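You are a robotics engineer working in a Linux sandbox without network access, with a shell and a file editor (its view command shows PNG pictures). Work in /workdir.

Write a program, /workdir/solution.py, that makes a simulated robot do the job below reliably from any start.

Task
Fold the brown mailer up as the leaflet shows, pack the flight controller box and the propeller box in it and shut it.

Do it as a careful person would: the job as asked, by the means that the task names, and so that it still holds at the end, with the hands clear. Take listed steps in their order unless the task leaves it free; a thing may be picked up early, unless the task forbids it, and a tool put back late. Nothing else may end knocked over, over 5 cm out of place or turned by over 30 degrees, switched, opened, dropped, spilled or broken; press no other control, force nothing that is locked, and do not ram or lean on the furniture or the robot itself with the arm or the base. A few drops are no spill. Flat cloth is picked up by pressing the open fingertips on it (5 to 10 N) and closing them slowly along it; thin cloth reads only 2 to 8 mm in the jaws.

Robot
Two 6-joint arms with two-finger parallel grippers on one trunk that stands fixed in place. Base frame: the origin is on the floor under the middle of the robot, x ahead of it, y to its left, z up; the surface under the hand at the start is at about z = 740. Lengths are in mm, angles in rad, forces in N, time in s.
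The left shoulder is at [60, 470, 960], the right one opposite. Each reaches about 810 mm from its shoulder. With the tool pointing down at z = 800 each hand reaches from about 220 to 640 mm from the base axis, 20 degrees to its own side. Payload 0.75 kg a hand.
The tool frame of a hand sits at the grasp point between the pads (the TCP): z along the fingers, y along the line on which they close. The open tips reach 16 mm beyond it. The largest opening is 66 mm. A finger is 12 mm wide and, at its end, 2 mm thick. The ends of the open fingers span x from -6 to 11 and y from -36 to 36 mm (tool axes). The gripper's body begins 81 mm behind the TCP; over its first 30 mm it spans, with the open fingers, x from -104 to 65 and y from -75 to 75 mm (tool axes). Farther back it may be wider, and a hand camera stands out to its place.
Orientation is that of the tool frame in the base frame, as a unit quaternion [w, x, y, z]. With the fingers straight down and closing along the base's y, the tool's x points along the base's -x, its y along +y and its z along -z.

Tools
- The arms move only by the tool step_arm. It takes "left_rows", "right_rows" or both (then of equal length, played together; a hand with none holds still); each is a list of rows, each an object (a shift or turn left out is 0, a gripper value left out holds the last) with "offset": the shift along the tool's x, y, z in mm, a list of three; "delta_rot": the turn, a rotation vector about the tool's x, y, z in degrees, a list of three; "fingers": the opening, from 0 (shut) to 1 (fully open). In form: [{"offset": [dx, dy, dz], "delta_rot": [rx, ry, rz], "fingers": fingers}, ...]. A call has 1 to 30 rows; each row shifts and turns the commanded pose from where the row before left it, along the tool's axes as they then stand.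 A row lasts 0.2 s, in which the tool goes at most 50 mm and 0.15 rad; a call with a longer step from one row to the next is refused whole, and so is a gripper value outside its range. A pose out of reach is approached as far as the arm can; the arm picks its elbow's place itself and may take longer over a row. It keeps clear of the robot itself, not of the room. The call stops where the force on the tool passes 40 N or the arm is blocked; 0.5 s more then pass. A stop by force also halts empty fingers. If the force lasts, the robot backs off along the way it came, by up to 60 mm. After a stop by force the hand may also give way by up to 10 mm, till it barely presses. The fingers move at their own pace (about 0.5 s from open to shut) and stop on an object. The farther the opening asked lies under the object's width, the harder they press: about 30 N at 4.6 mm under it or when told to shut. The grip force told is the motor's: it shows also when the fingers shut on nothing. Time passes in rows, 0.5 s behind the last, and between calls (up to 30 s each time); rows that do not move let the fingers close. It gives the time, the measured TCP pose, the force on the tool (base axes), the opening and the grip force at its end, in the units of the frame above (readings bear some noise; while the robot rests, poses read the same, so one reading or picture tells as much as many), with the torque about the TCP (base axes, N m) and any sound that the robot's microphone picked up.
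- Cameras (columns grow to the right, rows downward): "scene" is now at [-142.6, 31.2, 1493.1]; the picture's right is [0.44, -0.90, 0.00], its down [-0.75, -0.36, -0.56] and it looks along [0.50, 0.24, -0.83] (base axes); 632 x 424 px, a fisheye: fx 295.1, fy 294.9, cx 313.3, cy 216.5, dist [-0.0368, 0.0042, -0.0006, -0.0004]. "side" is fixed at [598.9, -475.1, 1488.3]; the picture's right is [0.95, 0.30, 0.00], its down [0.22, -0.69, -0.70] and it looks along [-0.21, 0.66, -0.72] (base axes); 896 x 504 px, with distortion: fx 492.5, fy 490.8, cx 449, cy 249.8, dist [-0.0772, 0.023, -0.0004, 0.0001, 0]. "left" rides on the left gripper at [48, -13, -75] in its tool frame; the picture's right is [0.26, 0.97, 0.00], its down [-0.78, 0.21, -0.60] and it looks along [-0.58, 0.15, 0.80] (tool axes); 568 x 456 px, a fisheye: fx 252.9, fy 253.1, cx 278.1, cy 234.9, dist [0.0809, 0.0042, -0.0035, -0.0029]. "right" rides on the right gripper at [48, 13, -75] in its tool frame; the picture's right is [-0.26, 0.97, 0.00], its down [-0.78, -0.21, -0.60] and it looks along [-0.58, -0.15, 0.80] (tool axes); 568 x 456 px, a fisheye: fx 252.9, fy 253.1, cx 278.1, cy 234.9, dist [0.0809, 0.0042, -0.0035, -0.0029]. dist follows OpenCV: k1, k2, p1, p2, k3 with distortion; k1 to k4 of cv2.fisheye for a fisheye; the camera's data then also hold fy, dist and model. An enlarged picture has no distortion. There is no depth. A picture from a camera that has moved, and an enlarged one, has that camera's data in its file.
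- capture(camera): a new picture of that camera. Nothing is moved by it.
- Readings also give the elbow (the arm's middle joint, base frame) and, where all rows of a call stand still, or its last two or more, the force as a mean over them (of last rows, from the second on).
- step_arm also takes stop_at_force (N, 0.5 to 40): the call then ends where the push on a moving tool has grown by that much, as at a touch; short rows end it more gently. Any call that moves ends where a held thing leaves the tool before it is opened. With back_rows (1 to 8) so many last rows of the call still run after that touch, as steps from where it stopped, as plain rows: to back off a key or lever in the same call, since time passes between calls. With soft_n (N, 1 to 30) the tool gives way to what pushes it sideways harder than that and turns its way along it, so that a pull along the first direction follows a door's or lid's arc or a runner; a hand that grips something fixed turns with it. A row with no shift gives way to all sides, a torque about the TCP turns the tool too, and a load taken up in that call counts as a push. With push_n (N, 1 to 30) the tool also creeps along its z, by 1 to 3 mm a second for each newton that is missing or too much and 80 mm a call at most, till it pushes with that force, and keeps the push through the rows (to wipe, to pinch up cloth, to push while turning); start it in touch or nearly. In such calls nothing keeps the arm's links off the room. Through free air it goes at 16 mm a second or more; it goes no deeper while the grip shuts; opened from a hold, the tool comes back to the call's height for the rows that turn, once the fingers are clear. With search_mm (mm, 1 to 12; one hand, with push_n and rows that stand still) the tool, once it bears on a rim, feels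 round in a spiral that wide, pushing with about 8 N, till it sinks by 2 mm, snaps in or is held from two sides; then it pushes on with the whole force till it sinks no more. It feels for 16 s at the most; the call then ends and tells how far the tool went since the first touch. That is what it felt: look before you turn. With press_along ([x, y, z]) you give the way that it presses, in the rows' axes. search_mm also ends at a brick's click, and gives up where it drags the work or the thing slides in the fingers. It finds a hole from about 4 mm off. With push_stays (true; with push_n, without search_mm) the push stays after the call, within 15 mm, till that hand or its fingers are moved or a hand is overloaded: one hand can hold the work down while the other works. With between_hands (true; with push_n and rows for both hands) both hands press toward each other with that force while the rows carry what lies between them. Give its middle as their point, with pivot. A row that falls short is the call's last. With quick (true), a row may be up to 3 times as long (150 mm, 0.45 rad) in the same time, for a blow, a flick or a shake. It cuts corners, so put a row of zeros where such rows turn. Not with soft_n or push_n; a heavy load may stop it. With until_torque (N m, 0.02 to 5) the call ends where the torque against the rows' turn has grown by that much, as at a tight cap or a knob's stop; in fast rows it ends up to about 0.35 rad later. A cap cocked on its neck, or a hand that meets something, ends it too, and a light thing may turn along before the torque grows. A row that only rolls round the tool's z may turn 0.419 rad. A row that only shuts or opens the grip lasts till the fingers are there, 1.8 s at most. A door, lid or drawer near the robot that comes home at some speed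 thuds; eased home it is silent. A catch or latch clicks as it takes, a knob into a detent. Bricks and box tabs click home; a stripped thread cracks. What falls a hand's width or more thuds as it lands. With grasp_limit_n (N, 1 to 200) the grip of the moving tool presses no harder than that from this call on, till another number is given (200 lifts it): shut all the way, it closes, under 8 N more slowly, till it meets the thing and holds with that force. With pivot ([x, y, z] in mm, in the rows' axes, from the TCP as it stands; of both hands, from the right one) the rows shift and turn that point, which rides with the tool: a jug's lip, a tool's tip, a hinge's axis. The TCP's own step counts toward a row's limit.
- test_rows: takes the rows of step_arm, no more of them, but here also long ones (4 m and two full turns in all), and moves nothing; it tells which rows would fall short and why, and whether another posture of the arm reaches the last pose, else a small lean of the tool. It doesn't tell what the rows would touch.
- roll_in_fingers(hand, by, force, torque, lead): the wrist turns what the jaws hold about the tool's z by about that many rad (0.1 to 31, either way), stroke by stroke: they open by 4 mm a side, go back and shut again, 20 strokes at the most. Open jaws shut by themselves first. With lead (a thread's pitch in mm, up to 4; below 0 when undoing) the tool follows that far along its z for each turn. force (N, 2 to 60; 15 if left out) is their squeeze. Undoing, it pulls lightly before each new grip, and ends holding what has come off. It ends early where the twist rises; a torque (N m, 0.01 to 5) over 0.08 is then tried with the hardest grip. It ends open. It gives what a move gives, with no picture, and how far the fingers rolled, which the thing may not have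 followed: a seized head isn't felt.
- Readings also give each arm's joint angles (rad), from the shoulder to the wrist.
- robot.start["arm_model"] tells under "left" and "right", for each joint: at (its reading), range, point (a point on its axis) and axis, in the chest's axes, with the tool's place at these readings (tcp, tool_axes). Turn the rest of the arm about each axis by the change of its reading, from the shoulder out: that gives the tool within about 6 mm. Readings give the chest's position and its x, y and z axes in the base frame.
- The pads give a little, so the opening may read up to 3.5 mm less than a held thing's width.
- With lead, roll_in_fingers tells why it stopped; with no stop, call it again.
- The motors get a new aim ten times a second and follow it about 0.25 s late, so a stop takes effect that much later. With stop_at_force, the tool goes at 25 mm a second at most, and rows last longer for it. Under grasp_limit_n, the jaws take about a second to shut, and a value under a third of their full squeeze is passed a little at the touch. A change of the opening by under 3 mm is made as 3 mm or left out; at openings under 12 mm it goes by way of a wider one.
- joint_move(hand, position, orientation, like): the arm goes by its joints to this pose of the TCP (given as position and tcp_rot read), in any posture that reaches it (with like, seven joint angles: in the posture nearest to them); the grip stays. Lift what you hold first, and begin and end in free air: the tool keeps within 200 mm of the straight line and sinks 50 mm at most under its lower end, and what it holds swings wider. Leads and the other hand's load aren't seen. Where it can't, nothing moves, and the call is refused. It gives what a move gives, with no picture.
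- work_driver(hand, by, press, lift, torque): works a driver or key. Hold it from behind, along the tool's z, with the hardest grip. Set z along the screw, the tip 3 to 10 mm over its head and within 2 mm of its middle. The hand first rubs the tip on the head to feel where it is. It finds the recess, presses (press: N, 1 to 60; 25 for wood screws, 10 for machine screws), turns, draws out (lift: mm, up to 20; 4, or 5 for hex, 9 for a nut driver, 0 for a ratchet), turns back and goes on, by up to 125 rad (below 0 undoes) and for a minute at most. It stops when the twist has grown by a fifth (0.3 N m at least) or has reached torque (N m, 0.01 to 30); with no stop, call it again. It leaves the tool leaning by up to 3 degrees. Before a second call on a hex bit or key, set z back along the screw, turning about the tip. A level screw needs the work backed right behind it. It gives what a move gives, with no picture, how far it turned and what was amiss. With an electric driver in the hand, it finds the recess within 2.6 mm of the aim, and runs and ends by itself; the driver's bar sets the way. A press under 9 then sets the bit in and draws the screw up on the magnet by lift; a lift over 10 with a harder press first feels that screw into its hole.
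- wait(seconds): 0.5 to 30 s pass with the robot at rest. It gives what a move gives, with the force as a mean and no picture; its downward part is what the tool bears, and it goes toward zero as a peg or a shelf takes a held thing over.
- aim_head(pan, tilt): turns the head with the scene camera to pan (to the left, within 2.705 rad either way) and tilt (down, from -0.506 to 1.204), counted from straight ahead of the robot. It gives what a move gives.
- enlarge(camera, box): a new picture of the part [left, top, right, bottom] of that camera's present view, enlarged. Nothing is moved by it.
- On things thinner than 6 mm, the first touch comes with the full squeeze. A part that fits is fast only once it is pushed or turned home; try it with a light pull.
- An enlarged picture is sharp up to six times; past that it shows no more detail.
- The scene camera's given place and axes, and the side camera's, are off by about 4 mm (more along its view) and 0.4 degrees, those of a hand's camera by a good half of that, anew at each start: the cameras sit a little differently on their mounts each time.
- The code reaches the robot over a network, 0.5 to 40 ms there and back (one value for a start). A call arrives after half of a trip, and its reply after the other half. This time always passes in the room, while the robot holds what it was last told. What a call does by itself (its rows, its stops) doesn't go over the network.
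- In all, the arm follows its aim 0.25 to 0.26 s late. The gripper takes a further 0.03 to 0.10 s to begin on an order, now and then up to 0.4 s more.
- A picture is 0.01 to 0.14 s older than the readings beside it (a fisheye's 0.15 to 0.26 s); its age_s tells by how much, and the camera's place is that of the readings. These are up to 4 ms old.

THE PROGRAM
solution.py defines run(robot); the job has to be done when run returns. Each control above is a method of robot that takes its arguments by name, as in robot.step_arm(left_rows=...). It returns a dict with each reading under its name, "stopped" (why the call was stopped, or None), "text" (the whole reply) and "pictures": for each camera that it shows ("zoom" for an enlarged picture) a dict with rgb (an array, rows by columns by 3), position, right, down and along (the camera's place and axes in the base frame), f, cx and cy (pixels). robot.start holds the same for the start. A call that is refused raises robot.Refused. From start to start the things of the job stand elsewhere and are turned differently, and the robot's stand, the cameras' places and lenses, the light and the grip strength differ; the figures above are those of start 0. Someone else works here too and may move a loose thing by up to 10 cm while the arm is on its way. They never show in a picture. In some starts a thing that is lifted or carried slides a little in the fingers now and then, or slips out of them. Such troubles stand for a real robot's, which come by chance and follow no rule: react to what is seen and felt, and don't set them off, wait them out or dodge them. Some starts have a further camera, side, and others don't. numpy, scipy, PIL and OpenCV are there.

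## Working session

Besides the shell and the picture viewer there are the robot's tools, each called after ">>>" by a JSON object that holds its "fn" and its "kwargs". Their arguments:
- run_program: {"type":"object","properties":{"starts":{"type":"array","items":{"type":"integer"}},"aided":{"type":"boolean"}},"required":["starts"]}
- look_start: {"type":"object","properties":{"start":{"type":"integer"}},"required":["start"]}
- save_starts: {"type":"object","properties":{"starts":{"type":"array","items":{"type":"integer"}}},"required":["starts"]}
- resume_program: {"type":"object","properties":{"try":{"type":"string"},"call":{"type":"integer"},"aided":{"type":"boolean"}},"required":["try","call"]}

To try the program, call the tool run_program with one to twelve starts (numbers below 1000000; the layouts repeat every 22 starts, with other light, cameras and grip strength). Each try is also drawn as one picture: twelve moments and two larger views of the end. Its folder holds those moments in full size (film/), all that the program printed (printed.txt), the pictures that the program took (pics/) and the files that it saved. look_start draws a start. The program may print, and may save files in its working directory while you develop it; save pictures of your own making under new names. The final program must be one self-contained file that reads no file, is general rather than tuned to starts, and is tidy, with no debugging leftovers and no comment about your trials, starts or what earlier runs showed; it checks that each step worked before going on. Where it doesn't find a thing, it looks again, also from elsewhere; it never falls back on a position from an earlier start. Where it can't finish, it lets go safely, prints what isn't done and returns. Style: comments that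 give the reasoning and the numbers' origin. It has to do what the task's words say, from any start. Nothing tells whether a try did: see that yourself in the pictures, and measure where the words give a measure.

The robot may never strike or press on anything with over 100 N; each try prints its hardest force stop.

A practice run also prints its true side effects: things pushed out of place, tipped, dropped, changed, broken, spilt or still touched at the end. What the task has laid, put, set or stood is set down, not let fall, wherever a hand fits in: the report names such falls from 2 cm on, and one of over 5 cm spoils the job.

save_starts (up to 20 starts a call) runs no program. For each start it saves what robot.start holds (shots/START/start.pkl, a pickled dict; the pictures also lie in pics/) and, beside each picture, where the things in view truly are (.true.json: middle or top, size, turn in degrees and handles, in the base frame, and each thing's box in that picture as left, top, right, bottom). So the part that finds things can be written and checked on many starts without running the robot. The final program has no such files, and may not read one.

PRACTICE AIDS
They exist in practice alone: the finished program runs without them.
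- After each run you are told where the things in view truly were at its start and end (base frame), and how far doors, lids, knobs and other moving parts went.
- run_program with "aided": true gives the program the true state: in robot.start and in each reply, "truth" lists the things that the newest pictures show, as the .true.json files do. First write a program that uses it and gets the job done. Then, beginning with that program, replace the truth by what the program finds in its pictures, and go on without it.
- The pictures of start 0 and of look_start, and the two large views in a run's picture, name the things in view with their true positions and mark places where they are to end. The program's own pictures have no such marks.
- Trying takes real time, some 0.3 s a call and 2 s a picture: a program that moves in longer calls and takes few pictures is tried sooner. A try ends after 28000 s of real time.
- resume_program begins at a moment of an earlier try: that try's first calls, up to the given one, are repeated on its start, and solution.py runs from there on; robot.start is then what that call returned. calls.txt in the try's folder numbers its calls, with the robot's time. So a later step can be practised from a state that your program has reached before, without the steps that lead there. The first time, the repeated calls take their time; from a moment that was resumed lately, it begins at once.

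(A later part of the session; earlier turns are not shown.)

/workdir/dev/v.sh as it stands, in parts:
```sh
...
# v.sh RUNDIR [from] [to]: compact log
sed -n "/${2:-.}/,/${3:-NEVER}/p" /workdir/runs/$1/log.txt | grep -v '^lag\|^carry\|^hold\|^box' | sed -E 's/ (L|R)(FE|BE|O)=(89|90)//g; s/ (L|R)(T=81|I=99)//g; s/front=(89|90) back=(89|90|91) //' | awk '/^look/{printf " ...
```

```bash
cd /workdir && ls runs/052_start6 runs/052_start6/film; tail -22 runs/052_start6/log.txt | cut -c1-300; grep -n "def check" -A22 dev/*.py | head -60
```

```text
runs/052_start6:
calls.txt
chk000.png
chk001.png
chk002.png
chk003.png
chk004.png
chk005.png
chk006.png
chk007.png
chk008.png
chk009.png
chk010.png
chk011.png
chk012.png
chk013.png
chk014.png
chk015.png
chk016.png
chk017.png
chk018.png
chk019.png
chk020.png
chk021.png
chk022.png
chk023.png
chk024.png
chk025.png
chk026.png
chk027.png
chk028.png
chk029.png
chk030.png
chk031.png
chk032.png
chk033.png
chk034.png
chk035.png
chk036.png
chk037.png
chk038.png
chk039.png
chk040.png
chk041.png
film
film.png
log.txt
obs0107.pkl
obs0109.pkl
obs0133.pkl
obs0135.pkl
obs0138.pkl
obs0158.pkl
obs0167.pkl
obs0169.pkl
obs0172.pkl
obs0221.pkl
obs0244.pkl
obs0248.pkl
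obs0250.pkl
obs0252.pkl
obs0255.pkl
obs0275.pkl
obs0279.pkl
obs0281.pkl
obs0283.pkl
obs0286.pkl
obs0353.pkl
obs0355.pkl
obs0359.pkl
obs0373.pkl
obs0375.pkl
obs0379.pkl
obs0402.pkl
obs0404.pkl
obs0408.pkl
obs0416.pkl
obs0419.pkl
obs0421.pkl
obs0426.pkl
obs0449.pkl
pics
printed.txt
side0445.pkl
solution.py
st_back.pkl
st_fold_ears.pkl
st_fold_lid_parts.pkl
st_lift.pkl
st_make_room.pkl
st_pack_both.pkl
st_raise_walls.pkl
st_roll_left.pkl
st_roll_right.pkl
st_roll_sides.pkl
st_shut.pkl
st_survey.pkl

runs/052_start6/film:
00_0s.png
01_40s.png
02_68s.png
03_105s.png
04_149s.png
05_216s.png
06_292s.png
07_410s.png
08_570s.png
09_743s.png
10_833s.png
11_968s.png
[w140] M[369.0, 65.0, 741.0] y-90.0 t0 front=90 back=90 lid=-35 flap=69 LT=78 LI=101 RW=129  | l [ 37 -10 21] e[ 1 -0 -0] F[-2 -0 16] g0 | r [ 63 83 119] e[ 5 7 -1] F[ 5 -5 2] g30
[wing] M[369.0, 65.0, 741.0] y-90.0 t0 front=90 back=90 LT=78 LI=101 LW=98  | l [ 37 -10 21] e[ 1 -0 -0] F[-0 1 16] g0 | r [197 77 121] e[0 0 0] F[-2 4 -3] g54
look 0.57 [371.4  68.9] -90.23 front=89 back=90 lid=-25 flap=62 LFE=90 LBE=90 LO=90 LT=81 LI=99 LW=99 RFE=90 RBE=90 RO=90 RT=81 RI=99 RW=100 
      true M[369.0, 65.0] -90.0 LFE=90 LBE=90 LO=90 LT=78 LI=101 LW=98 RO=90 RT=81 RW=98
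== stage fold_lid_parts call 411 t873 real 1398
-- shutting the lid
align [ 1.6 -0.9  0. ] 0.23
[over] M[352.0, 31.0, 741.0] y-101.0 t0 lid=-26 flap=69 LT=78 LI=101 LW=98 RW=98  | l [ 30 88 162] e[0 0 0] F[-1 7 -4] g66 | r [234  3 123] e[-2 1 3] F[-1 2 -1] g0
[45] M[351.0, 29.0, 741.0] y-101.0 t0 front=90 back=90 lid=-26 flap=69 LT=78 LI=101 LW=98 RW=98  | l [ 29 -16 116] e[-1 -1 2] F[-4 3 -1] g38 | r [234  3 124] e[-2 2 3] F[-0 1 -1] g0
[70] M[351.0, 29.0, 741.0] y-101.0 t0 front=90 back=90 lid=-26 LT=78 LI=101 LW=98 RW=98  | l [ 30 -28 77] e[0 1 0] F[0 1 1] g38 | r [234  3 124] e[-2 1 3] F[-1 2 -1] g0
[opened] M[346.0, 51.0, 741.0] y-95.0 t0 front=90 back=90 lid=-31 flap=72 LT=78 LW=98 RW=112  | l [233 -0 122] e[0 0 0] F[-1 1 1] g49 | r [ 54 -23 82] e[ -1 -10 -9] F[0 1 2] g0
look 0.31 [511.6  53.6] -93.72 front=89 back=90 lid=86 flap=20 LFE=90 LBE=90 LO=90 LT=81 LI=99 LW=99 RFE=90 RBE=90 RO=90 RT=81 RI=99 RW=98 
      true M[350.0, 50.0] -92.0 LO=90 LT=78 LW=98 RFE=90 RBE=90 RO=90 RT=81 RI=99 RW=98
look 0.29 [512.2  53.7] -94.2 front=89 back=90 lid=93 flap=20 LFE=90 LBE=90 LO=90 LT=81 LI=99 LW=99 RFE=90 RBE=90 RO=90 RT=81 RI=99 RW=100 
      true M[350.0, 50.0] -92.0 RFE=90 RO=90 RT=81 RI=99 RW=98
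look 0.05 [454.9  92.6] -55.06 front=89 back=90 lid=93 flap=-23 LFE=90 LBE=90 LO=90 LT=81 LI=99 LW=99 RFE=90 RBE=90 RO=90 RT=81 RI=99 RW=100 
      true M[350.0, 50.0] -92.0 front=90 back=90 lid=-31 flap=72 RFE=90 RBE=90 RO=90 RT=81 RI=99 RW=98
look 0.58 [371.9  53.6] -92.4 front=89 back=90 lid=-18 flap=67 LFE=90 LBE=90 LO=90 LT=81 LI=99 LW=100 RFE=90 RBE=90 RO=90 RT=81 RI=99 RW=97 
      true M[350.0, 50.0] -92.0 flap=72 LFE=90 LBE=90 LO=90 LT=78 LI=101 LW=98
side view 90 66
[end] M[350.0, 50.0, 741.0] y-92.0 t0 RW=98 
== stage shut call 449 t968 real 1518
dev/h.py:59:    def check(s,tag,half=190,z=40,side=False):
dev/h.py-60-        v=s.E.head_view(s.E.mailer.origin+s.E.mailer.axes@vec(0,20,z),half);M,ang,other=s.r.truth();ims=[v.picture['rgb']]
dev/h.py-61-        if side and s.side:
dev/h.py-62-            if not hasattr(s,'sv'): s.sv=s.r.capture(camera='side')['pictures']['side']
dev/h.py-63-            w=View(s.sv);w.locate(np.zeros(30));p=s.E.mailer.origin+z*Z;c=w.project(p);k=half*s.sv['f']/np.linalg.norm(p-w.place)
dev/h.py-64-            ims.append(s.r.enlarge(camera='side',box=[int(x) for x in np.r_[np.clip(c-k,0,[896,504]),np.clip(c+k,0,[896,504])]])['pictures']['zoom']['rgb'])
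dev/h.py-65-            M2,a2,o2=s.r.truth();M=M or M2;ang=a2|ang;other=o2|other
dev/h.py-66-        for im in ims:
dev/h.py-67-            im=cv2.resize(np.ascontiguousarray(im[...,::-1]),(420,420),interpolation=cv2.INTER_AREA);cv2.putText(im,tag,(4,16),0,.55,(0,255,255),1,cv2.LINE_AA);cv2.imwrite(f'chk{s.k:03d}.png',im);s.k+=1
dev/h.py-68-        pickle.dump(dict(pic=v.picture,setup=s.E.setup,shades=s.E.shades,fixed=s.E.fixed,est=(*s.E.mailer.origin[:2],s.E.mailer.heading,s.E.mailer.angles),M=M,ang=ang,other=other,tag=tag,reading={k:x for k,x in s.H.reading.items() if k!='truth'}),open(f'obs{s.r.n:04d}.pkl','wb'))
dev/h.py-69-        s.ang=ang;s.M=M
dev/h.py-70-        trace(f'[{tag}]',M and f"M{M['centre']} y{M['yaw']} t{M['tilt']}",' '.join(f'{ab(n)}={ang[n]:.0f}' for n in CREASES if abs(ang.get(n,0))>1.5 and not(n[-3:] in('ear','ter','top','ner') and abs(ang[n]-(81 if n[-1]=='p' else 99 if n[-3:]=='ner' else 90))<1.6)),s.tips())
dev/h.py-71-    def told(s):
dev/h.py-72-        M,ang,other=s.r.truth()
dev/h.py-73-        return f"\n      true M{M['centre'][:2]} {M['yaw']} "+' '.join(f'{ab(n)}={ang[n]:.0f}' for n in CREASES if abs(ang.get(n,0))>2.5) if M else ''
dev/h.py-74-    def tips(s):
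dev/h.py-75-        out=''
dev/h.py-76-        for a in s.F.arms:
dev/h.py-77-            p=s.F.tip(a);want=s.E.mailer.local(a.true_pose(a.q)[0])*vec(a.side,1,1)
dev/h.py-78-            if p[0]<300: out+=f" | {a.name[0]} {p.round(0)} e{(p-want).round(0)} F{(s.E.mailer.axes.T@np.array(s.H.reading[a.name+'_contact_force'])*vec(a.side,1,1)).round(0)} g{s.H.gap(a):.0f}"
dev/h.py-79-        return out.replace('.','').replace('  ',' ')
dev/h.py-80-    def do(s,*steps):
dev/h.py-81-        try:
--
dev/ts.py:16:    def check(tag):
dev/ts.py-17-        r.report(tag)
dev/ts.py-18-        for v in views: r.view=v;r.snap(tag)
dev/ts.py-19-    S.check=check;S.trace=(lambda *a:None) if quiet else (lambda *a:print('   ',*a))
dev/ts.py-20-    return r,H,F
dev/ts.py-21-def attempt(r,*steps,cols=4):
dev/ts.py-22-    t=time.time()
dev/ts.py-23-    try:
dev/ts.py-24-        for s in steps: s()
dev/ts.py-25-    except Exception as e:
dev/ts.py-26-        import traceback;traceback.print_exc(limit=-3);S.check('ERR')
dev/ts.py-27-    r.save(cols=cols);print('real',round(time.time()-t,1),'calls',r.ncall)
```

```bash
cd /workdir && cat src/d_eyes.py
```

```text
# ---------------------------------------------------------------------------------------------
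# Seeing. The mailer's outline is fitted to the edges in the pictures. While the blank lies flat it
# also serves as a target that calibrates the joints and the cameras' mounts.
# ---------------------------------------------------------------------------------------------
# Spread of the unknowns: per arm six joint zeros and the camera's mount (shift, turn), then the
# head camera's mount. The joint zeros make up the "2 to 6 degrees" of the robot's description.
ARM_SPREAD = np.r_[0.03, 0.01, 0.01, 0.07, 0.03, 0.07, [2.5] * 3, [0.003] * 3]
SETUP_SPREAD = np.r_[ARM_SPREAD, ARM_SPREAD, [5.0] * 3, [0.007] * 3]
PICTURE_SPREAD = np.r_[[0.3] * 3, [0.001] * 3]          # what is left unexplained in a single picture


class View:
    """A picture with its lens, and the pose that its camera truly had."""

    def __init__(self, picture, arm=None, reading=None):
        self.picture, self.arm = picture, arm
        self.q = arm.read_joints(reading) if arm else None
        self.read_tool = arm.read_pose(reading) if arm else None
        self.rgb = gaussian_filter(picture["rgb"].astype(np.float32), (0.7, 0.7, 0))
        self.warmth = self.rgb[..., 0] - self.rgb[..., 2]      # the card is orange, the room grey
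        self.light = self.rgb.mean(axis=2)
        self.columns = slice(24, 30) if arm is None else slice(0, 12) if arm.side < 0 else slice(12, 24)

    def locate(self, setup, slack=np.zeros(6)):
        """Set the camera's pose; returns how it moves (shift, turn) with each unknown of the setup."""
        told = self.picture
        place, axes = np.array(told["position"]), np.array([told["right"], told["down"], told["along"]]).T
        own = setup[self.columns]
        if self.arm is None:
            place, axes, moves = place + own[:3], turn(own[3:]) @ axes, np.eye(6)
        else:
            read_tip, read_tool = self.read_tool
            tip, tool, jacobian, _ = self.arm.chain(self.q + own[:6])
            place = tip + tool @ (read_tool.T @ (place - read_tip) + own[6:9])
            axes = tool @ turn(own[9:]) @ read_tool.T @ axes
            jacobian[:3] += np.cross(jacobian[3:].T, place - tip).T
            moves = np.hstack([jacobian, np.kron(np.eye(2), tool)])
        self.place, self.axes = place + slack[:3], turn(slack[3:]) @ axes
        return moves

    def project(self, points):
        told = self.picture
        x, y, z = np.moveaxis((points - self.place) @ self.axes, -1, 0)
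        if told.get("model") == "fisheye":
            radius = np.hypot(x, y) + 1e-9
            angle = np.arctan2(radius, z)
            scale = angle * np.polyval(np.r_[told["dist"][::-1], 1], angle ** 2) / radius
        else:
            scale = 1 / np.maximum(z, 1e-3)
        return np.stack([told["cx"] + told["f"] * x * scale,
                         told["cy"] + told.get("fy", told["f"]) * y * scale], axis=-1)

    def shows(self, pixels, border=4):
        height, width = self.light.shape
        return np.all((pixels > border) & (pixels < vec(width, height) - 1 - border), axis=-1)

    @staticmethod
    def sample(image, pixels):
        return map_coordinates(image, [pixels[..., 1], pixels[..., 0]], order=1, mode="nearest")

    def from_above(self, corner, size, step):
        """The colours on a level plane as a map, rows along x and columns along y, from `corner` on."""
        cells = np.indices((int(size[0] / step), int(size[1] / step), 1))[..., 0]
        pixels = self.project(corner + step * np.moveaxis(cells, 0, -1))
        colours = np.dstack([self.sample(self.rgb[..., k], pixels) for k in range(3)])
        return colours * self.shows(pixels, 0)[..., None]


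def inside(outline, points, margin=0.0):
    """Which points lie within the outline's convex hull, or up to `margin` outside it."""
    hull = cv2.convexHull(outline.astype(np.float32))[:, 0]
    sides = np.roll(hull, -1, axis=0) - hull
    normals = np.c_[sides[:, 1], -sides[:, 0]] / np.linalg.norm(sides, axis=1)[:, None]
    return (points @ normals.T - np.sum(hull * normals, axis=1)).max(axis=-1) < margin


def rim_points(panel, spacing=5.0):
    """Points along a panel's outline on the flat blank, with the direction out of the panel at each."""
    points, normals = [], []
    corners = panel.outline
    sense = np.sign(cv2.contourArea(corners.astype(np.float32), oriented=True))
    for a, b in zip(corners, np.roll(corners, -1, axis=0)):
        count = int(np.linalg.norm(b - a) / spacing) if np.linalg.norm(b - a) > 8 else 0
        for share in (np.arange(count) + 0.5) / max(count, 1):
            points.append(vec(*(a + share * (b - a)), CARD / 2))
            normals.append(sense * np.cross(unit(vec(*(b - a), 0)), Z))
    return np.array(points), np.array(normals)


RIMS = {name: rim_points(panel) for name, panel in PANELS.items()}


def depth_of_card(frames, eye, points):
    """For the ray from the eye through each point: at what multiple of that way it first meets card."""
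    nearest = np.full(len(points), np.inf)
    for name, (rotation, shift) in frames.items():
        start, rays = (eye - shift) @ rotation, (points - eye) @ rotation
        share = (CARD / 2 - start[2]) / (rays[:, 2] + 1e-12)
        hit = (share > 0) & inside(PANELS[name].outline, start[:2] + share[:, None] * rays[:, :2], 0.3)
        nearest = np.where(hit, np.minimum(nearest, share), nearest)
    return nearest


class Edges:
    """The parts of the mailer's outline that a view should show, and where the picture has them."""

    def __init__(self, mailer, view, names=PANELS):
        frames = mailer.panel_frames()
        owner, points, outward, across = [], [], [], []
        for name in names:
            rotation, shift = frames[name]
            owner += [name] * len(RIMS[name][0])
            points.append(RIMS[name][0] @ rotation.T + shift)
            outward.append(RIMS[name][1] @ rotation.T)
            across.append(np.tile(rotation[:, 2], (len(points[-1]), 1)))
        points, outward, across = map(np.vstack, (points, outward, across))
        # Of the two corners of a card's edge, the one that lies farther out is its silhouette.
        sight = points - view.place
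        distance = np.linalg.norm(sight, axis=1)
        out = np.cross(np.cross(outward, across), sight)
        out *= (np.sign(np.sum(out * outward, axis=1)) / np.linalg.norm(out, axis=1))[:, None]
        points = points + across * np.sign(np.sum(out * across, axis=1))[:, None] * CARD / 2
        # An edge shows if what lies just beyond it is the room, or other card well behind it.
        beyond = (depth_of_card(frames, view.place, points + 2.5 * out) - 1) * distance
        hidden = (depth_of_card(frames, view.place, points - 1.0 * out) - 1) * distance < -12
        pixels = view.project(points)
        keep = (beyond > 12) & ~hidden & view.shows(pixels)
        self.view, self.owner = view, np.array(owner)[keep]
        self.points, self.pixels, self.on_card = points[keep], pixels[keep], np.isfinite(beyond[keep])
        along = view.project(self.points + np.cross(outward, across)[keep]) - self.pixels
        normals = np.c_[along[:, 1], -along[:, 0]] / np.linalg.norm(along, axis=1)[:, None]
        outwards = np.sum(normals * (view.project(self.points + out[keep]) - self.pixels), axis=1)
        self.normals, self.scale = normals * np.sign(outwards)[:, None], np.abs(outwards)   # px per mm

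    def contrast(self, reach):
        """Edge strength across each edge point, every half pixel up to `reach` pixels either way, and
        whether the robot, which is nearly black, is in the way there."""
        steps = np.arange(-reach - 3, reach + 3.01, 0.5)
        probes = self.pixels[:, None] + steps[None, :, None] * self.normals[:, None]
        warmth, light = View.sample(self.view.warmth, probes), View.sample(self.view.light, probes)
        strength = warmth[:, 4:-8] - warmth[:, 8:-4]
        strength[self.on_card] = 1.5 * np.abs(light[:, 4:-8] - light[:, 8:-4])[self.on_card]
        dark = np.minimum(light[:, 12:], light[:, :-12]) < 45
        return steps[6:-6], strength * ~dark, dark

    def search(self, reach_mm):
        """The offset in pixels of the best edge near each point, and whether there is one."""
        reach = np.clip(reach_mm * self.scale, 2.5, 40)
        steps, strength, _ = self.contrast(int(np.ceil(reach.max(initial=3))))
        nearness = np.maximum(0, 1 - 0.35 * (steps / reach[:, None]) ** 2) * (np.abs(steps) <= reach[:, None])
        rows, best = np.arange(len(reach)), np.clip(np.argmax(strength * nearness, axis=1), 1, len(steps) - 2)
        before, peak, after = (strength[rows, best + k] for k in (-1, 0, 1))
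        fine = np.clip((before - after) / np.minimum(before - 2 * peak + after, -1e-6), -2, 2) / 4
        return steps[best] + fine, (peak > 9) & (peak >= before) & (peak >= after)


def fit(mailer, views, setup, setup_weight, spread, reaches):
    """Least-squares fit of the mailer, and of the setup if its weight (inverse covariance) is given, to
    the edges in the views. spread is how far off each of x, y, heading and the creases may be at first.
    Returns the mailer, the setup, its new weight and the share of the outline that was found."""
    start = np.r_[setup, mailer.origin[:2], mailer.heading, [mailer.angles[c] for c in CREASES],
                  np.zeros(6 * len(views))]
    first_slack = len(start) - 6 * len(views)
    prior = np.diag(np.r_[np.full(30, 1e-7), spread, np.tile(PICTURE_SPREAD, len(views))] ** -2.0)
    if setup_weight is not None:
        prior[:30, :30] = setup_weight
    state = start.copy()
    for reach in reaches:
        mailer = Mailer(*state[30:33], dict(zip(CREASES, state[33:first_slack])))
        frames, blocks, offsets, widths, tally = mailer.panel_frames(), [], [], [], []
        for k, view in enumerate(views):
            slack = slice(first_slack + 6 * k, first_slack + 6 * k + 6)
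            moves = view.locate(state[:30], state[slack])
            edges = Edges(mailer, view)
            offset, found = edges.search(reach)
            # pull: how the edge moves across itself in the picture as its point moves in space
            pull = np.stack([np.sum((view.project(edges.points + 0.1 * axis) - edges.pixels) * edges.normals, axis=1)
                             for axis in (X, Y, Z)], axis=1) / 0.1
            block = np.zeros((len(pull), len(state)))
            block[:, slack] = -np.hstack([pull, np.cross(edges.points - view.place, pull)])
            block[:, view.columns] = block[:, slack] @ moves
            block[:, 30:32] = pull[:, :2]
            block[:, 32] = np.radians(np.cross(edges.points - mailer.origin, pull)[:, 2])
            for column, crease in enumerate(CREASES, 33):
                rotation, shift = frames[crease]
                lever = edges.points - (rotation @ PANELS[crease].pivot + shift)
                swing = np.radians(np.cross(lever, pull) @ (rotation @ PANELS[crease].axis))
                block[:, column] = swing * np.isin(edges.owner, CARRIED[crease])
            blocks.append(block[found])
            offsets.append(offset[found])
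            widths.append(np.maximum(0.6, reach * edges.scale[found] / 5))
            clear = ~edges.contrast(1)[2].any(axis=1) & ~edges.on_card
            tally.append((found & (np.abs(offset) < 1 + edges.scale))[clear])
        block, offset, width = np.vstack(blocks), np.concatenate(offsets), np.concatenate(widths)
        change = np.zeros(len(state))
        for _ in range(6):                  # Cauchy weights keep false edges from pulling
            weight = 1 / (width ** 2 + (offset - block @ change) ** 2) / 2
            normal = prior + (block.T * weight) @ block
            change = np.linalg.solve(normal, prior @ (start - state) + block.T @ (weight * offset))
        state = state + change
    mailer = Mailer(*state[30:33], dict(zip(CREASES, state[33:first_slack])))
    tally = np.concatenate(tally)
    return mailer, state[:30], np.linalg.inv(np.linalg.inv(normal)[:30, :30]), tally.sum() / (len(tally) + 10)


MAP_CORNER, MAP_SIZE, MAP_STEP = vec(-150, -450, TABLE + CARD), (1150, 1250), 4.0


def warmth_map(view):
    """How orange the table looks from above, whatever the brightness, and where it is in sight."""
    colours = view.from_above(MAP_CORNER, MAP_SIZE, MAP_STEP)
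    return (colours[..., 0] - colours[..., 2]) / (colours.sum(axis=2) + 30), colours.mean(axis=2) > 45


def spot(mailer, view, shades, headings):
    """A first guess at the mailer's place: where its silhouette best covers what is card-coloured."""
    (warmth, seen), (grey, orange), half = warmth_map(view), shades, 80
    card = (np.clip(2 * (warmth - grey) / (orange - grey) - 1, -1, 1) * seen).astype(np.float32)
    best = (-np.inf, None)
    for heading in headings:
        shape = np.zeros((2 * half + 1, 2 * half + 1), np.uint8)
        for corners in Mailer(*mailer.origin[:2], heading, mailer.angles).corners().values():
            rays = corners - view.place
            cells = (view.place + rays * (MAP_CORNER[2] - view.place[2]) / rays[:, 2:] - mailer.origin) / MAP_STEP + half
            cv2.fillPoly(shape, [np.round(cells[:, 1::-1]).astype(np.int32)], 1)
        pattern = 2.0 * shape - cv2.dilate(shape, np.ones((13, 13)))
        score = cv2.matchTemplate(card, pattern.astype(np.float32), cv2.TM_CCORR)
        if score.max() > best[0]:
            cell = np.array(np.unravel_index(score.argmax(), score.shape))
            best = score.max(), Mailer(*(MAP_CORNER[:2] + MAP_STEP * (cell + half)), heading, mailer.angles)
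    return best[1]


def scan(mailer, view, crease, angles):
    """Of these angles of one crease, the one at which the picture best shows the edges that go with it."""
    scores = []
    for angle in angles:
        edges = Edges(Mailer(*mailer.origin[:2], mailer.heading, mailer.angles | {crease: angle}), view)
        _, strength, dark = edges.contrast(2)
        scores.append(np.sum((np.minimum(strength.max(axis=1), 30) - 12) * ~dark.any(axis=1)))
    return angles[int(np.argmax(scores))]


class Eyes:
    """Takes pictures and keeps the calibration and the estimate of the mailer up to date."""

    def __init__(self, hands):
        self.hands, self.robot = hands, hands.robot
        self.setup, self.weight = np.zeros(30), np.diag(SETUP_SPREAD ** -2.0)
        self.mailer = self.shades = None
        self.fixed = set()                  # the creases that can no longer move
        # The head stays turned this way, so that its camera's error stays the same.
        self.robot.aim_head(pan=0.2, tilt=0.95)
        hands.wait(1)
        self.wide = View(self.robot.capture(camera="scene")["pictures"]["scene"])

    def head_view(self, place, half):
        """An enlarged picture that reaches `half` mm to each side of a place."""
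        self.wide.locate(self.setup)
        middle = self.wide.project(place)
        reach = half * self.wide.picture["f"] / np.linalg.norm(place - self.wide.place)
        size = self.wide.light.shape[::-1]
        box = np.r_[np.clip(middle - reach, 0, size), np.clip(middle + reach, 0, size)]
        view = View(self.robot.enlarge(camera="scene", box=[int(k) for k in box])["pictures"]["zoom"])
        view.locate(self.setup)
        return view

    def hand_view(self, arm):
        view = View(self.robot.capture(camera=arm.name)["pictures"][arm.name], arm, self.hands.reading)
        view.locate(self.setup)
        return view

    def find_blank(self):
        """Look for the flat blank all over the work area. Returns whether its outline was seen."""
        view = self.head_view(vec(400, 150, TABLE), 370)
        # The light may have any cast, so the table's and the card's colour are taken from the work area.
        warmth, seen = (image[95:190, 60:250] for image in warmth_map(view))
        self.shades = np.percentile(warmth[seen], [25, 93])
        guess = spot(Mailer(370, 150, 0), view, self.shades, range(-180, 180, 3))
        self.mailer, _, _, share = fit(guess, [view], self.setup, self.weight,
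                                       np.r_[20, 20, 5, np.full(len(CREASES), 0.01)], (12, 8, 5, 3, 2))
        self.mailer.angles = dict.fromkeys(CREASES, 0.0)
        return share > 0.35

    def calibrate(self, views):
        """Learn the setup from views of the flat blank. Returns whether they agreed with each other."""
        mailer, setup, weight, share = fit(self.mailer, views, self.setup, self.weight,
                                           np.r_[8, 8, 2, np.full(len(CREASES), 0.01)],
                                           (25, 16, 10, 6, 4, 2.5, 2))
        trace("calibrate", share, mailer.origin, mailer.heading, setup[:6] * 1e3, setup[12:18] * 1e3)
        if share > 0.55:
            self.mailer, self.setup, self.weight = Mailer(*mailer.origin[:2], mailer.heading), setup, weight
            self.hands.left.zero, self.hands.right.zero = setup[:6], setup[12:18]
        return share > 0.55

    def look(self, expected=None, view=None, within=180):
        """See where the mailer lies now, for it may have slid or been moved, and how far the creases
        that have just been worked on are from the angles expected of them: `within` so many degrees."""
        expected = expected or {}
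        known = self.mailer
        guess = Mailer(*known.origin[:2], known.heading, known.angles | expected)
        middle, half = (vec(0, 70, 0), 320) if guess.angles["back"] < 20 else (vec(0, 20, 60), 250)
        view = view or self.head_view(known.origin + known.axes @ middle, half)
        angles = np.arange(-45.5, 125, 4)
        mailer, share = self.match(guess, view, {c: angles[abs(angles - expected[c]) < within] for c in expected})
        trace("look", share, mailer.origin[:2], mailer.heading, ' '.join(f'{ab(c)}={a:.0f}' for c, a in mailer.angles.items() if abs(a) > 2.5), D.told())
        if share < 0.35:
            raise Snag("the mailer is not seen")
        self.mailer = mailer

    def match(self, guess, view, loose):
        """The best fit near the guess or anywhere else, with the share of the outline that bears it out.
        loose maps creases to the angles that they may have."""
        slack = [15 if c in loose else 4 if guess.angles[c] and c not in self.fixed else 1e-6 for c in CREASES]
        placed = spot(guess, view, self.shades, guess.heading + np.arange(-45, 46, 3))
        results = []
        for mailer in (guess, placed):
            rough = fit(mailer, [view], self.setup, None, np.r_[20, 20, 5, np.full(len(CREASES), 1e-6)], (12, 8, 5))[0]
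            mailer = Mailer(*rough.origin[:2], rough.heading, guess.angles)
            for crease, angles in loose.items():
                mailer.angles[crease] = scan(mailer, view, crease, angles)
            mailer, _, _, share = fit(mailer, [view], self.setup, None, np.r_[20, 20, 5, slack], (5, 3, 2))
            mailer.angles = {c: a if guess.angles[c] else 0.0 for c, a in mailer.angles.items()}
            results.append((mailer, share))
        return max(results, key=lambda result: result[1])

    def fix(self, angles):
        self.mailer.angles |= angles
        self.fixed |= set(angles)
```

```bash
cd /workdir && python3 - <<'E'
import cv2,numpy as np
d='runs/052_start6/'
ims=[cv2.imread(d+f'chk{k:03d}.png') for k in range(35,42)]
ims=[cv2.resize(i,(360,360)) for i in ims]
ims+= [np.zeros_like(ims[0])]*(8-len(ims))
cv2.imwrite('view/a.png',np.vstack([np.hstack(ims[:4]),np.hstack(ims[4:])]))
E
sed -n 409,450p runs/052_start6/calls.txt | cut -c1-150; ls runs/052_start6/pics | tail -12
```

```text
409 868.7 s step_arm
410 872.9 s step_arm
411 872.9 s enlarge
412 878.1 s step_arm
413 884.7 s step_arm
414 887.8 s step_arm
415 888.9 s step_arm
416 888.9 s enlarge
417 891.0 s step_arm
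418 895.4 s step_arm
419 895.4 s enlarge
420 898.2 s step_arm
421 898.2 s enlarge
422 901.4 s step_arm
423 902.9 s step_arm
424 907.1 s step_arm
425 909.7 s step_arm
426 909.7 s enlarge
427 911.9 s step_arm
428 922.4 s wait
429 925.1 s step_arm
430 927.3 s step_arm
431 932.8 s wait
432 932.8 s enlarge
433 939.1 s step_arm
434 939.1 s enlarge
435 941.8 s step_arm
436 943.9 s step_arm
437 945.0 s wait
438 945.0 s capture
439 949.0 s step_arm
440 950.9 s step_arm
441 952.0 s wait
442 952.0 s capture
443 960.3 s step_arm
444 961.4 s wait
445 961.4 s capture
446 967.8 s step_arm
447 967.8 s enlarge
448 967.9 s capture
449 967.9 s enlarge
490_right.json
490_right.png
494_left.json
494_left.png
497_right.json
497_right.png
499_zoom.json
499_zoom.png
500_side.json
500_side.png
501_zoom.json
501_zoom.png
```

View /workdir/view/a.png

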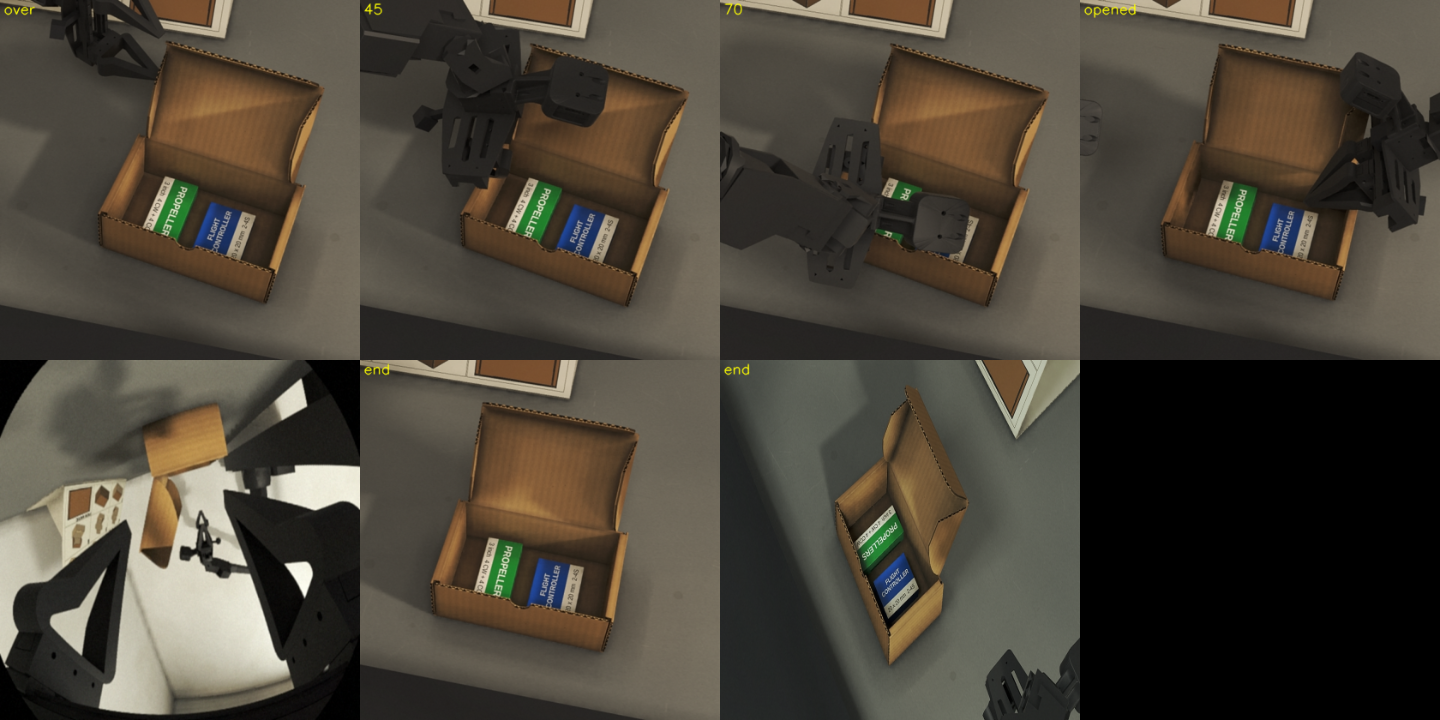

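```bash
cd /workdir && ls dev; cat dev/ts.py; cat dev/t13.py; sed -n 1,58p dev/h.py; sed -n 80,120p dev/h.py
```

```text
b.sh
cal.pkl
cam.py
dry.py
e1.py
e2.py
e3.py
e4.py
feas.py
final.sh
flat.py
geo0.py
grip.py
h.py
id1.py
id2.py
id3.py
id4.py
id5.py
id6.py
id7.py
l.sh
lay.py
lays.py
lib.py
lib2.py
mk.sh
mont.py
p1.py
p10.py
p11.py
p12.py
p13.py
p14.py
p15.py
p2.py
p3.py
p4.py
p5.py
p6.py
p7.py
p8.py
p9.py
plan.py
prim.py
q1.py
q2.py
q3.py
q4.py
q5.py
q6.py
q7.py
r.sh
rollstat.py
sim.py
sub.py
t0.py
t1.py
t10.py
t11.py
t12.py
t13.py
t14.py
t15.py
t16.py
t17.py
t18.py
t19.py
t2.py
t3.py
t4.py
t5.py
t6.py
t7.py
t8.py
t9.py
ts.py
v.sh
v1.py
v2.py
v3.py
vt.py
x1.py
x2.py
"""helpers for stand-in runs"""
import types,time,sys,glob;sys.path.insert(0,'/workdir/dev')
import numpy as np;np.set_printoptions(precision=1,suppress=True)
S=types.ModuleType('S')
for fn in sorted(glob.glob('/workdir/src/[a-y]_*.py')): exec(compile(open(fn).read(),fn,'exec'),S.__dict__)
from sim import Sim
S.ab=lambda n:''.join(w[0] for w in n.split()).upper() if ' ' in n else n
class Eyes:
    def __init__(s,r): s.r=r;s.look()
    def look(s,*a,**k): s.mailer=s.r.mailer();return s.mailer
    hand_view=head_view=lambda *a:None
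    look_at_blank=look
    def fix(s,a): pass
def setup(views=((-60,35),),quiet=False,**kw):
    r=Sim(S,**kw);H=S.Hands(r);F=[c for c in S.__dict__.values() if isinstance(c,type) and issubclass(c,S.Worker)][-1](H,Eyes(r))
    def check(tag):
        r.report(tag)
        for v in views: r.view=v;r.snap(tag)
    S.check=check;S.trace=(lambda *a:None) if quiet else (lambda *a:print('   ',*a))
    return r,H,F
def attempt(r,*steps,cols=4):
    t=time.time()
    try:
        for s in steps: s()
    except Exception as e:
        import traceback;traceback.print_exc(limit=-3);S.check('ERR')
    r.save(cols=cols);print('real',round(time.time()-t,1),'calls',r.ncall)
from t8 import *
import sys,t6
for lid in map(int,sys.argv[1:]):
    r,H,F=tray(a=t6.a|{'lid':lid,'left wing':21},quiet=True,boxes=((372,56,0),(372,117,0)));fake(r,F)
    for i in(0,1): r.d.qpos[r.m.jnt_qposadr[r.m.body(f'box{i}').jntadr[0]]+2]+=.003
    S.trace=lambda *a:print('  ',*[round(x) if isinstance(x,float) else x for x in a]) if a[0] in('--','SNAG','wing') else None
    attempt(r,F.fold_lid_parts,F.tuck,cols=5)

# ---- dev harness ----
import threading, os, pickle, time, traceback, builtins
np.set_printoptions(precision=1, suppress=True, linewidth=200)
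def trace(*a):
    with open('log.txt','a') as f: builtins.print(*[round(float(x),2) if isinstance(x,(float,np.floating)) else x for x in a],file=f)
SHORT={'front wall':'front','back wall':'back','outer wall':'outer','wall top':'top','inner wall':'inner','lid wing':'wing','tuck flap':'flap','lid flap':'flap'}
def ab(n): return ''.join(w[0] for w in n.split()).upper() if ' ' in n else n
class Proxy:
    def __init__(s,r,n): s.r=r;s.n=n;s.start=r.start;s.Refused=r.Refused;s.things=[];s.t=0
    def __getattr__(s,name):
        f=getattr(s.r,name)
        def call(**k):
            s.n+=1;r=f(**k);t=r.get('truth');s.t=r.get('time_s',s.t)
            if t and r.get('pictures'): s.things=t['things'] if isinstance(t,dict) else t
            if r.get('stopped'): trace('  STOP call',s.n,r['stopped'])
            if name=='step_arm' and any(w in r.get('text','') for w in('short','reach','meet','could not')): trace('  SHORT call',s.n,[l[:300] for l in r['text'].split('\n') if any(w in l for w in('short','reach','meet','could not'))])
            if 'click' in r.get('text','') or 'thud' in r.get('text',''): trace('  SOUND call',s.n,[l for l in r['text'].split('\n') if 'click' in l or 'thud' in l])
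            return r
        return call
    def truth(s):
        ang={};M=None;other={}
        for x in s.things:
            n=x['name']
            if n=='brown mailer': M=x
            elif 'now' in x and n.startswith('brown'):
                n=n[13:]
                for a,b in SHORT.items(): n=n.replace(a,b)
                ang[n]=x['now']
            elif n.endswith(' box'): other[n]=x
        return M,ang,other
class Dev:
    def __init__(s,robot,watch,state=None):
        global check,D
        t=threading.Timer(watch,lambda:os._exit(3));t.daemon=True;t.start();D=s;s.k=0;s.t0=time.time()
        st=pickle.load(open(state,'rb')) if state else None
        s.r=Proxy(robot,st['n'] if st else 0);check=s.check;s.side='side' in robot.start.get('pictures',{}) or bool(st and st['side'])
        s.H=Hands.__new__(Hands)
        if st:
            s.H.robot,s.H.reading,s.H.clicks=s.r,st['reading'],0
            for h in('left','right'):
                a=Arm.__new__(Arm);a.__dict__.update(st[h]);setattr(s.H,h,a)
            s.E=Eyes.__new__(Eyes);s.E.__dict__.update(st['eyes']);s.E.hands,s.E.robot=s.H,s.r;s.E.mailer=Mailer(*st['mailer']);s.E.wide=View(st['wide'])
            if 'shades' not in st['eyes']:
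                s.E.wide.locate(s.E.setup);w,k=(im[95:190,60:250] for im in warmth_map(s.E.wide));s.E.shades=np.percentile(w[k],[25,93]);s.E.mailer.angles=dict.fromkeys(CREASES,0.)
        else:
            s.H=Hands(s.r);s.E=Eyes(s.H)
        if st: s.E.mailer.angles={c:a if abs(a)>2.5 or c in('lid',) and st['mailer'][3]['back']>5 else 0. for c,a in s.E.mailer.angles.items()}
        s.F=WORKER(s.H,s.E)
        if st:
            s.E.__dict__.setdefault('fixed',set());s.F.locked=[getattr(s.H,n) for n in st.get('locked',[])];s.F.short=st.get('short',0.)
    def save(s,tag,v):
        m=s.E.mailer;pickle.dump(dict(pic=v.picture,place=v.place,axes=v.axes,q=v.q,read_tool=v.read_tool,arm=v.arm and v.arm.name,setup=s.E.setup,shades=s.E.shades,est=(*m.origin[:2],m.heading,dict(m.angles)),fixed=s.E.fixed,truth=s.r.truth()),open(f'{tag}{s.r.n:04d}.pkl','wb'))
    def stage(s,name):
        m=s.E.mailer
        pickle.dump(dict(n=s.r.n,reading=s.H.reading,left=s.H.left.__dict__,right=s.H.right.__dict__,side=s.side,locked=[a.name for a in s.F.locked],short=s.F.short,wide=s.E.wide.picture,mailer=(*m.origin[:2],m.heading,m.angles),
            eyes={k:v for k,v in s.E.__dict__.items() if k not in('hands','robot','mailer','wide')}),open(f'st_{name}.pkl','wb'))
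        trace(f'== stage {name} call {s.r.n} t{s.r.t:.0f} real {time.time()-s.t0:.0f}')
    def do(s,*steps):
        try:
            for f in steps:
                (getattr(s.F,f) if isinstance(f,str) else f)();s.stage(f if isinstance(f,str) else f.__name__)
        except Exception:
            trace(traceback.format_exc(limit=-4));s.check('ERR')

def probe(arm,*poses):
    rows=[];p0,r0=arm.command
    for P in poses:
        q=arm.joints_for(P.place,P.axes)
        if q is None: return 'no IK'
        p,r=arm.chain(q)[:2];rows.append({'offset':(r0.T@(p-TIP*r[:,2]-p0+TIP*r0[:,2])).tolist(),'delta_rot':np.degrees(rotvec_of(r0.T@r)).tolist()});p0,r0=p,r
    return D.r.r.test_rows(**{arm.name+'_rows':rows})['text']

def angle(name):
    v=D.E.head_view(D.E.mailer.origin+D.E.mailer.axes@(PANELS[name].pivot*1.3+vec(0,PANELS[name].outline[:,1].mean(),0)),60);return D.r.truth()[1].get(name)

def keep(rgb):
    cv2.imwrite(f'chk{D.k:03d}.png',cv2.resize(np.ascontiguousarray(rgb[...,::-1]),(420,420),interpolation=cv2.INTER_AREA));D.k+=1
```

```bash
cd /workdir && grep -a -B3 "\[over\]" runs/052_*/log.txt | grep -a "over\|look" | sed -E 's/ (L|R)(FE|BE|O|T|I)=[0-9]+//g; s/front=(89|90) back=(89|90|91) //; s/runs.052_//; s/.log.txt//' | cut -c1-200; for k in 2 4 6 8 10 15 18 21 27 31; do grep -a -B2 "stage fold_lid_parts" runs/052_start$k/log.txt | head -2 | tr '\n' ' ' | sed -E 's/ (L|R)(FE|BE|O|T|I)=[0-9]+//g; s/front=(89|90) back=(89|90|91) //'; echo; done
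```

```text
start10:[over] M[362.0, 49.0, 741.0] y-94.0 t0 back=90 lid=-25 flap=69 LW=96 RW=96  | l [ 31 88 159] e[0 0 0] F[-2 7 -4] g66 | r [234  3 125] e[-1 0 2] F[ 0 -0 -2] g1
start15:[over] M[378.0, 63.0, 741.0] y-91.0 t0 back=90 lid=-17 flap=69 LW=98 RW=97  | l [ 31 82 162] e[0 0 0] F[-3 8 -3] g66 | r [234  1 123] e[-1 2 3] F[-1 1 -1] g0
start18:[over] M[370.0, 70.0, 741.0] y-90.0 t0 back=90 lid=-3 flap=70 LW=96 RW=96  | l [ 32 51 165] e[0 0 0] F[-3 7 -2] g66 | r [233  2 123] e[-1 3 2] F[-1 2 -2] g0
start2:[over] M[376.0, 63.0, 741.0] y-92.0 t0 back=90 lid=-21 flap=71 LW=98 RW=97  | l [ 33 84 163] e[0 0 0] F[-2 8 -4] g66 | r [235  3 123] e[-1 0 2] F[ 0 1 -1] g0
start21:[over] M[371.0, 63.0, 741.0] y-92.0 t0 back=90 lid=-20 flap=72 LW=97 RW=97  | l [ 31 80 163] e[0 0 0] F[-2 7 -3] g66 | r [235  1 124] e[-1 1 2] F[ 0 -1 -2] g0
start27:[over] M[374.0, 62.0, 741.0] y-92.0 t0 back=90 lid=-19 flap=78 LW=96 RW=96  | l [ 32 81 160] e[0 0 0] F[-3 6 -3] g66 | r [236  3 124] e[-1 3 3] F[ 1 1 -1] g0
start31:[over] M[372.0, 66.0, 741.0] y-90.0 t0 back=90 lid=-18 flap=71 LW=96 RW=96  | l [ 33 84 162] e[0 0 0] F[-2 5 -2] g66 | r [233  1 124] e[-1 2 2] F[-0 1 -2] g1
start4:[over] M[374.0, 67.0, 741.0] y-90.0 t0 back=90 lid=-17 flap=72 LW=96 RW=97  | l [ 32 78 162] e[0 0 0] F[-3 8 -4] g66 | r [235  2 123] e[-1 1 2] F[-1 1 -1] g0
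start6:[over] M[352.0, 31.0, 741.0] y-101.0 t0 lid=-26 flap=69 LW=98 RW=98  | l [ 30 88 162] e[0 0 0] F[-1 7 -4] g66 | r [234  3 123] e[-2 1 3] F[-1 2 -1] g0
start8:[over] M[366.0, 65.0, 741.0] y-91.0 t0 back=90 lid=-19 flap=69 LW=96 RW=96  | l [ 31 81 165] e[0 0 0] F[-2 8 -3] g66 | r [235  3 121] e[-1 2 2] F[-1 1 -2] g1
look 0.68 [374.9  67. ] -90.16 lid=-23 flap=67 LW=99 RW=99        true M[380.0, 66.0] -90.0 LW=98 RW=97 
look 0.65 [375.   68.4] -89.99 lid=-19 flap=68 LW=107 RW=94        true M[375.0, 69.0] -90.0 LW=96 RW=97 
look 0.57 [371.4  68.9] -90.23 lid=-25 flap=62 LW=99 RW=100        true M[369.0, 65.0] -90.0 LW=98 RW=98 
look 0.67 [374.4  67.4] -90.19 lid=-20 flap=66 LW=98 RW=98        true M[370.0, 68.0] -90.0 LW=97 RW=96 
look 0.61 [375.5  68.5] -89.69 lid=-25 flap=62 LW=98 RW=98        true M[373.0, 67.0] -90.0 LW=96 
look 0.6 [374.9  65.4] -89.32 lid=-21 flap=67 LW=99 RW=94        true M[379.0, 64.0] -90.0 LW=98 
look 0.69 [373.9  68.4] -90.42 flap=66 LW=98 RW=94        true M[370.0, 70.0] -90.0 LW=96 RW=96 
look 0.69 [373.2  70.1] -90.21 lid=-21 flap=74 LW=98 RW=94        true M[373.0, 66.0] -91.0 LW=97 RW=97 
look 0.66 [372.4  67.8] -90.17 lid=-22 flap=79 LW=99 RW=98        true M[374.0, 68.0] -90.0 LW=96 RW=97 
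look 0.68 [372.9  68.9] -89.93 lid=-22 flap=68 LW=99 RW=94        true M[373.0, 67.0] -89.0 LW=97 RW=96 
```

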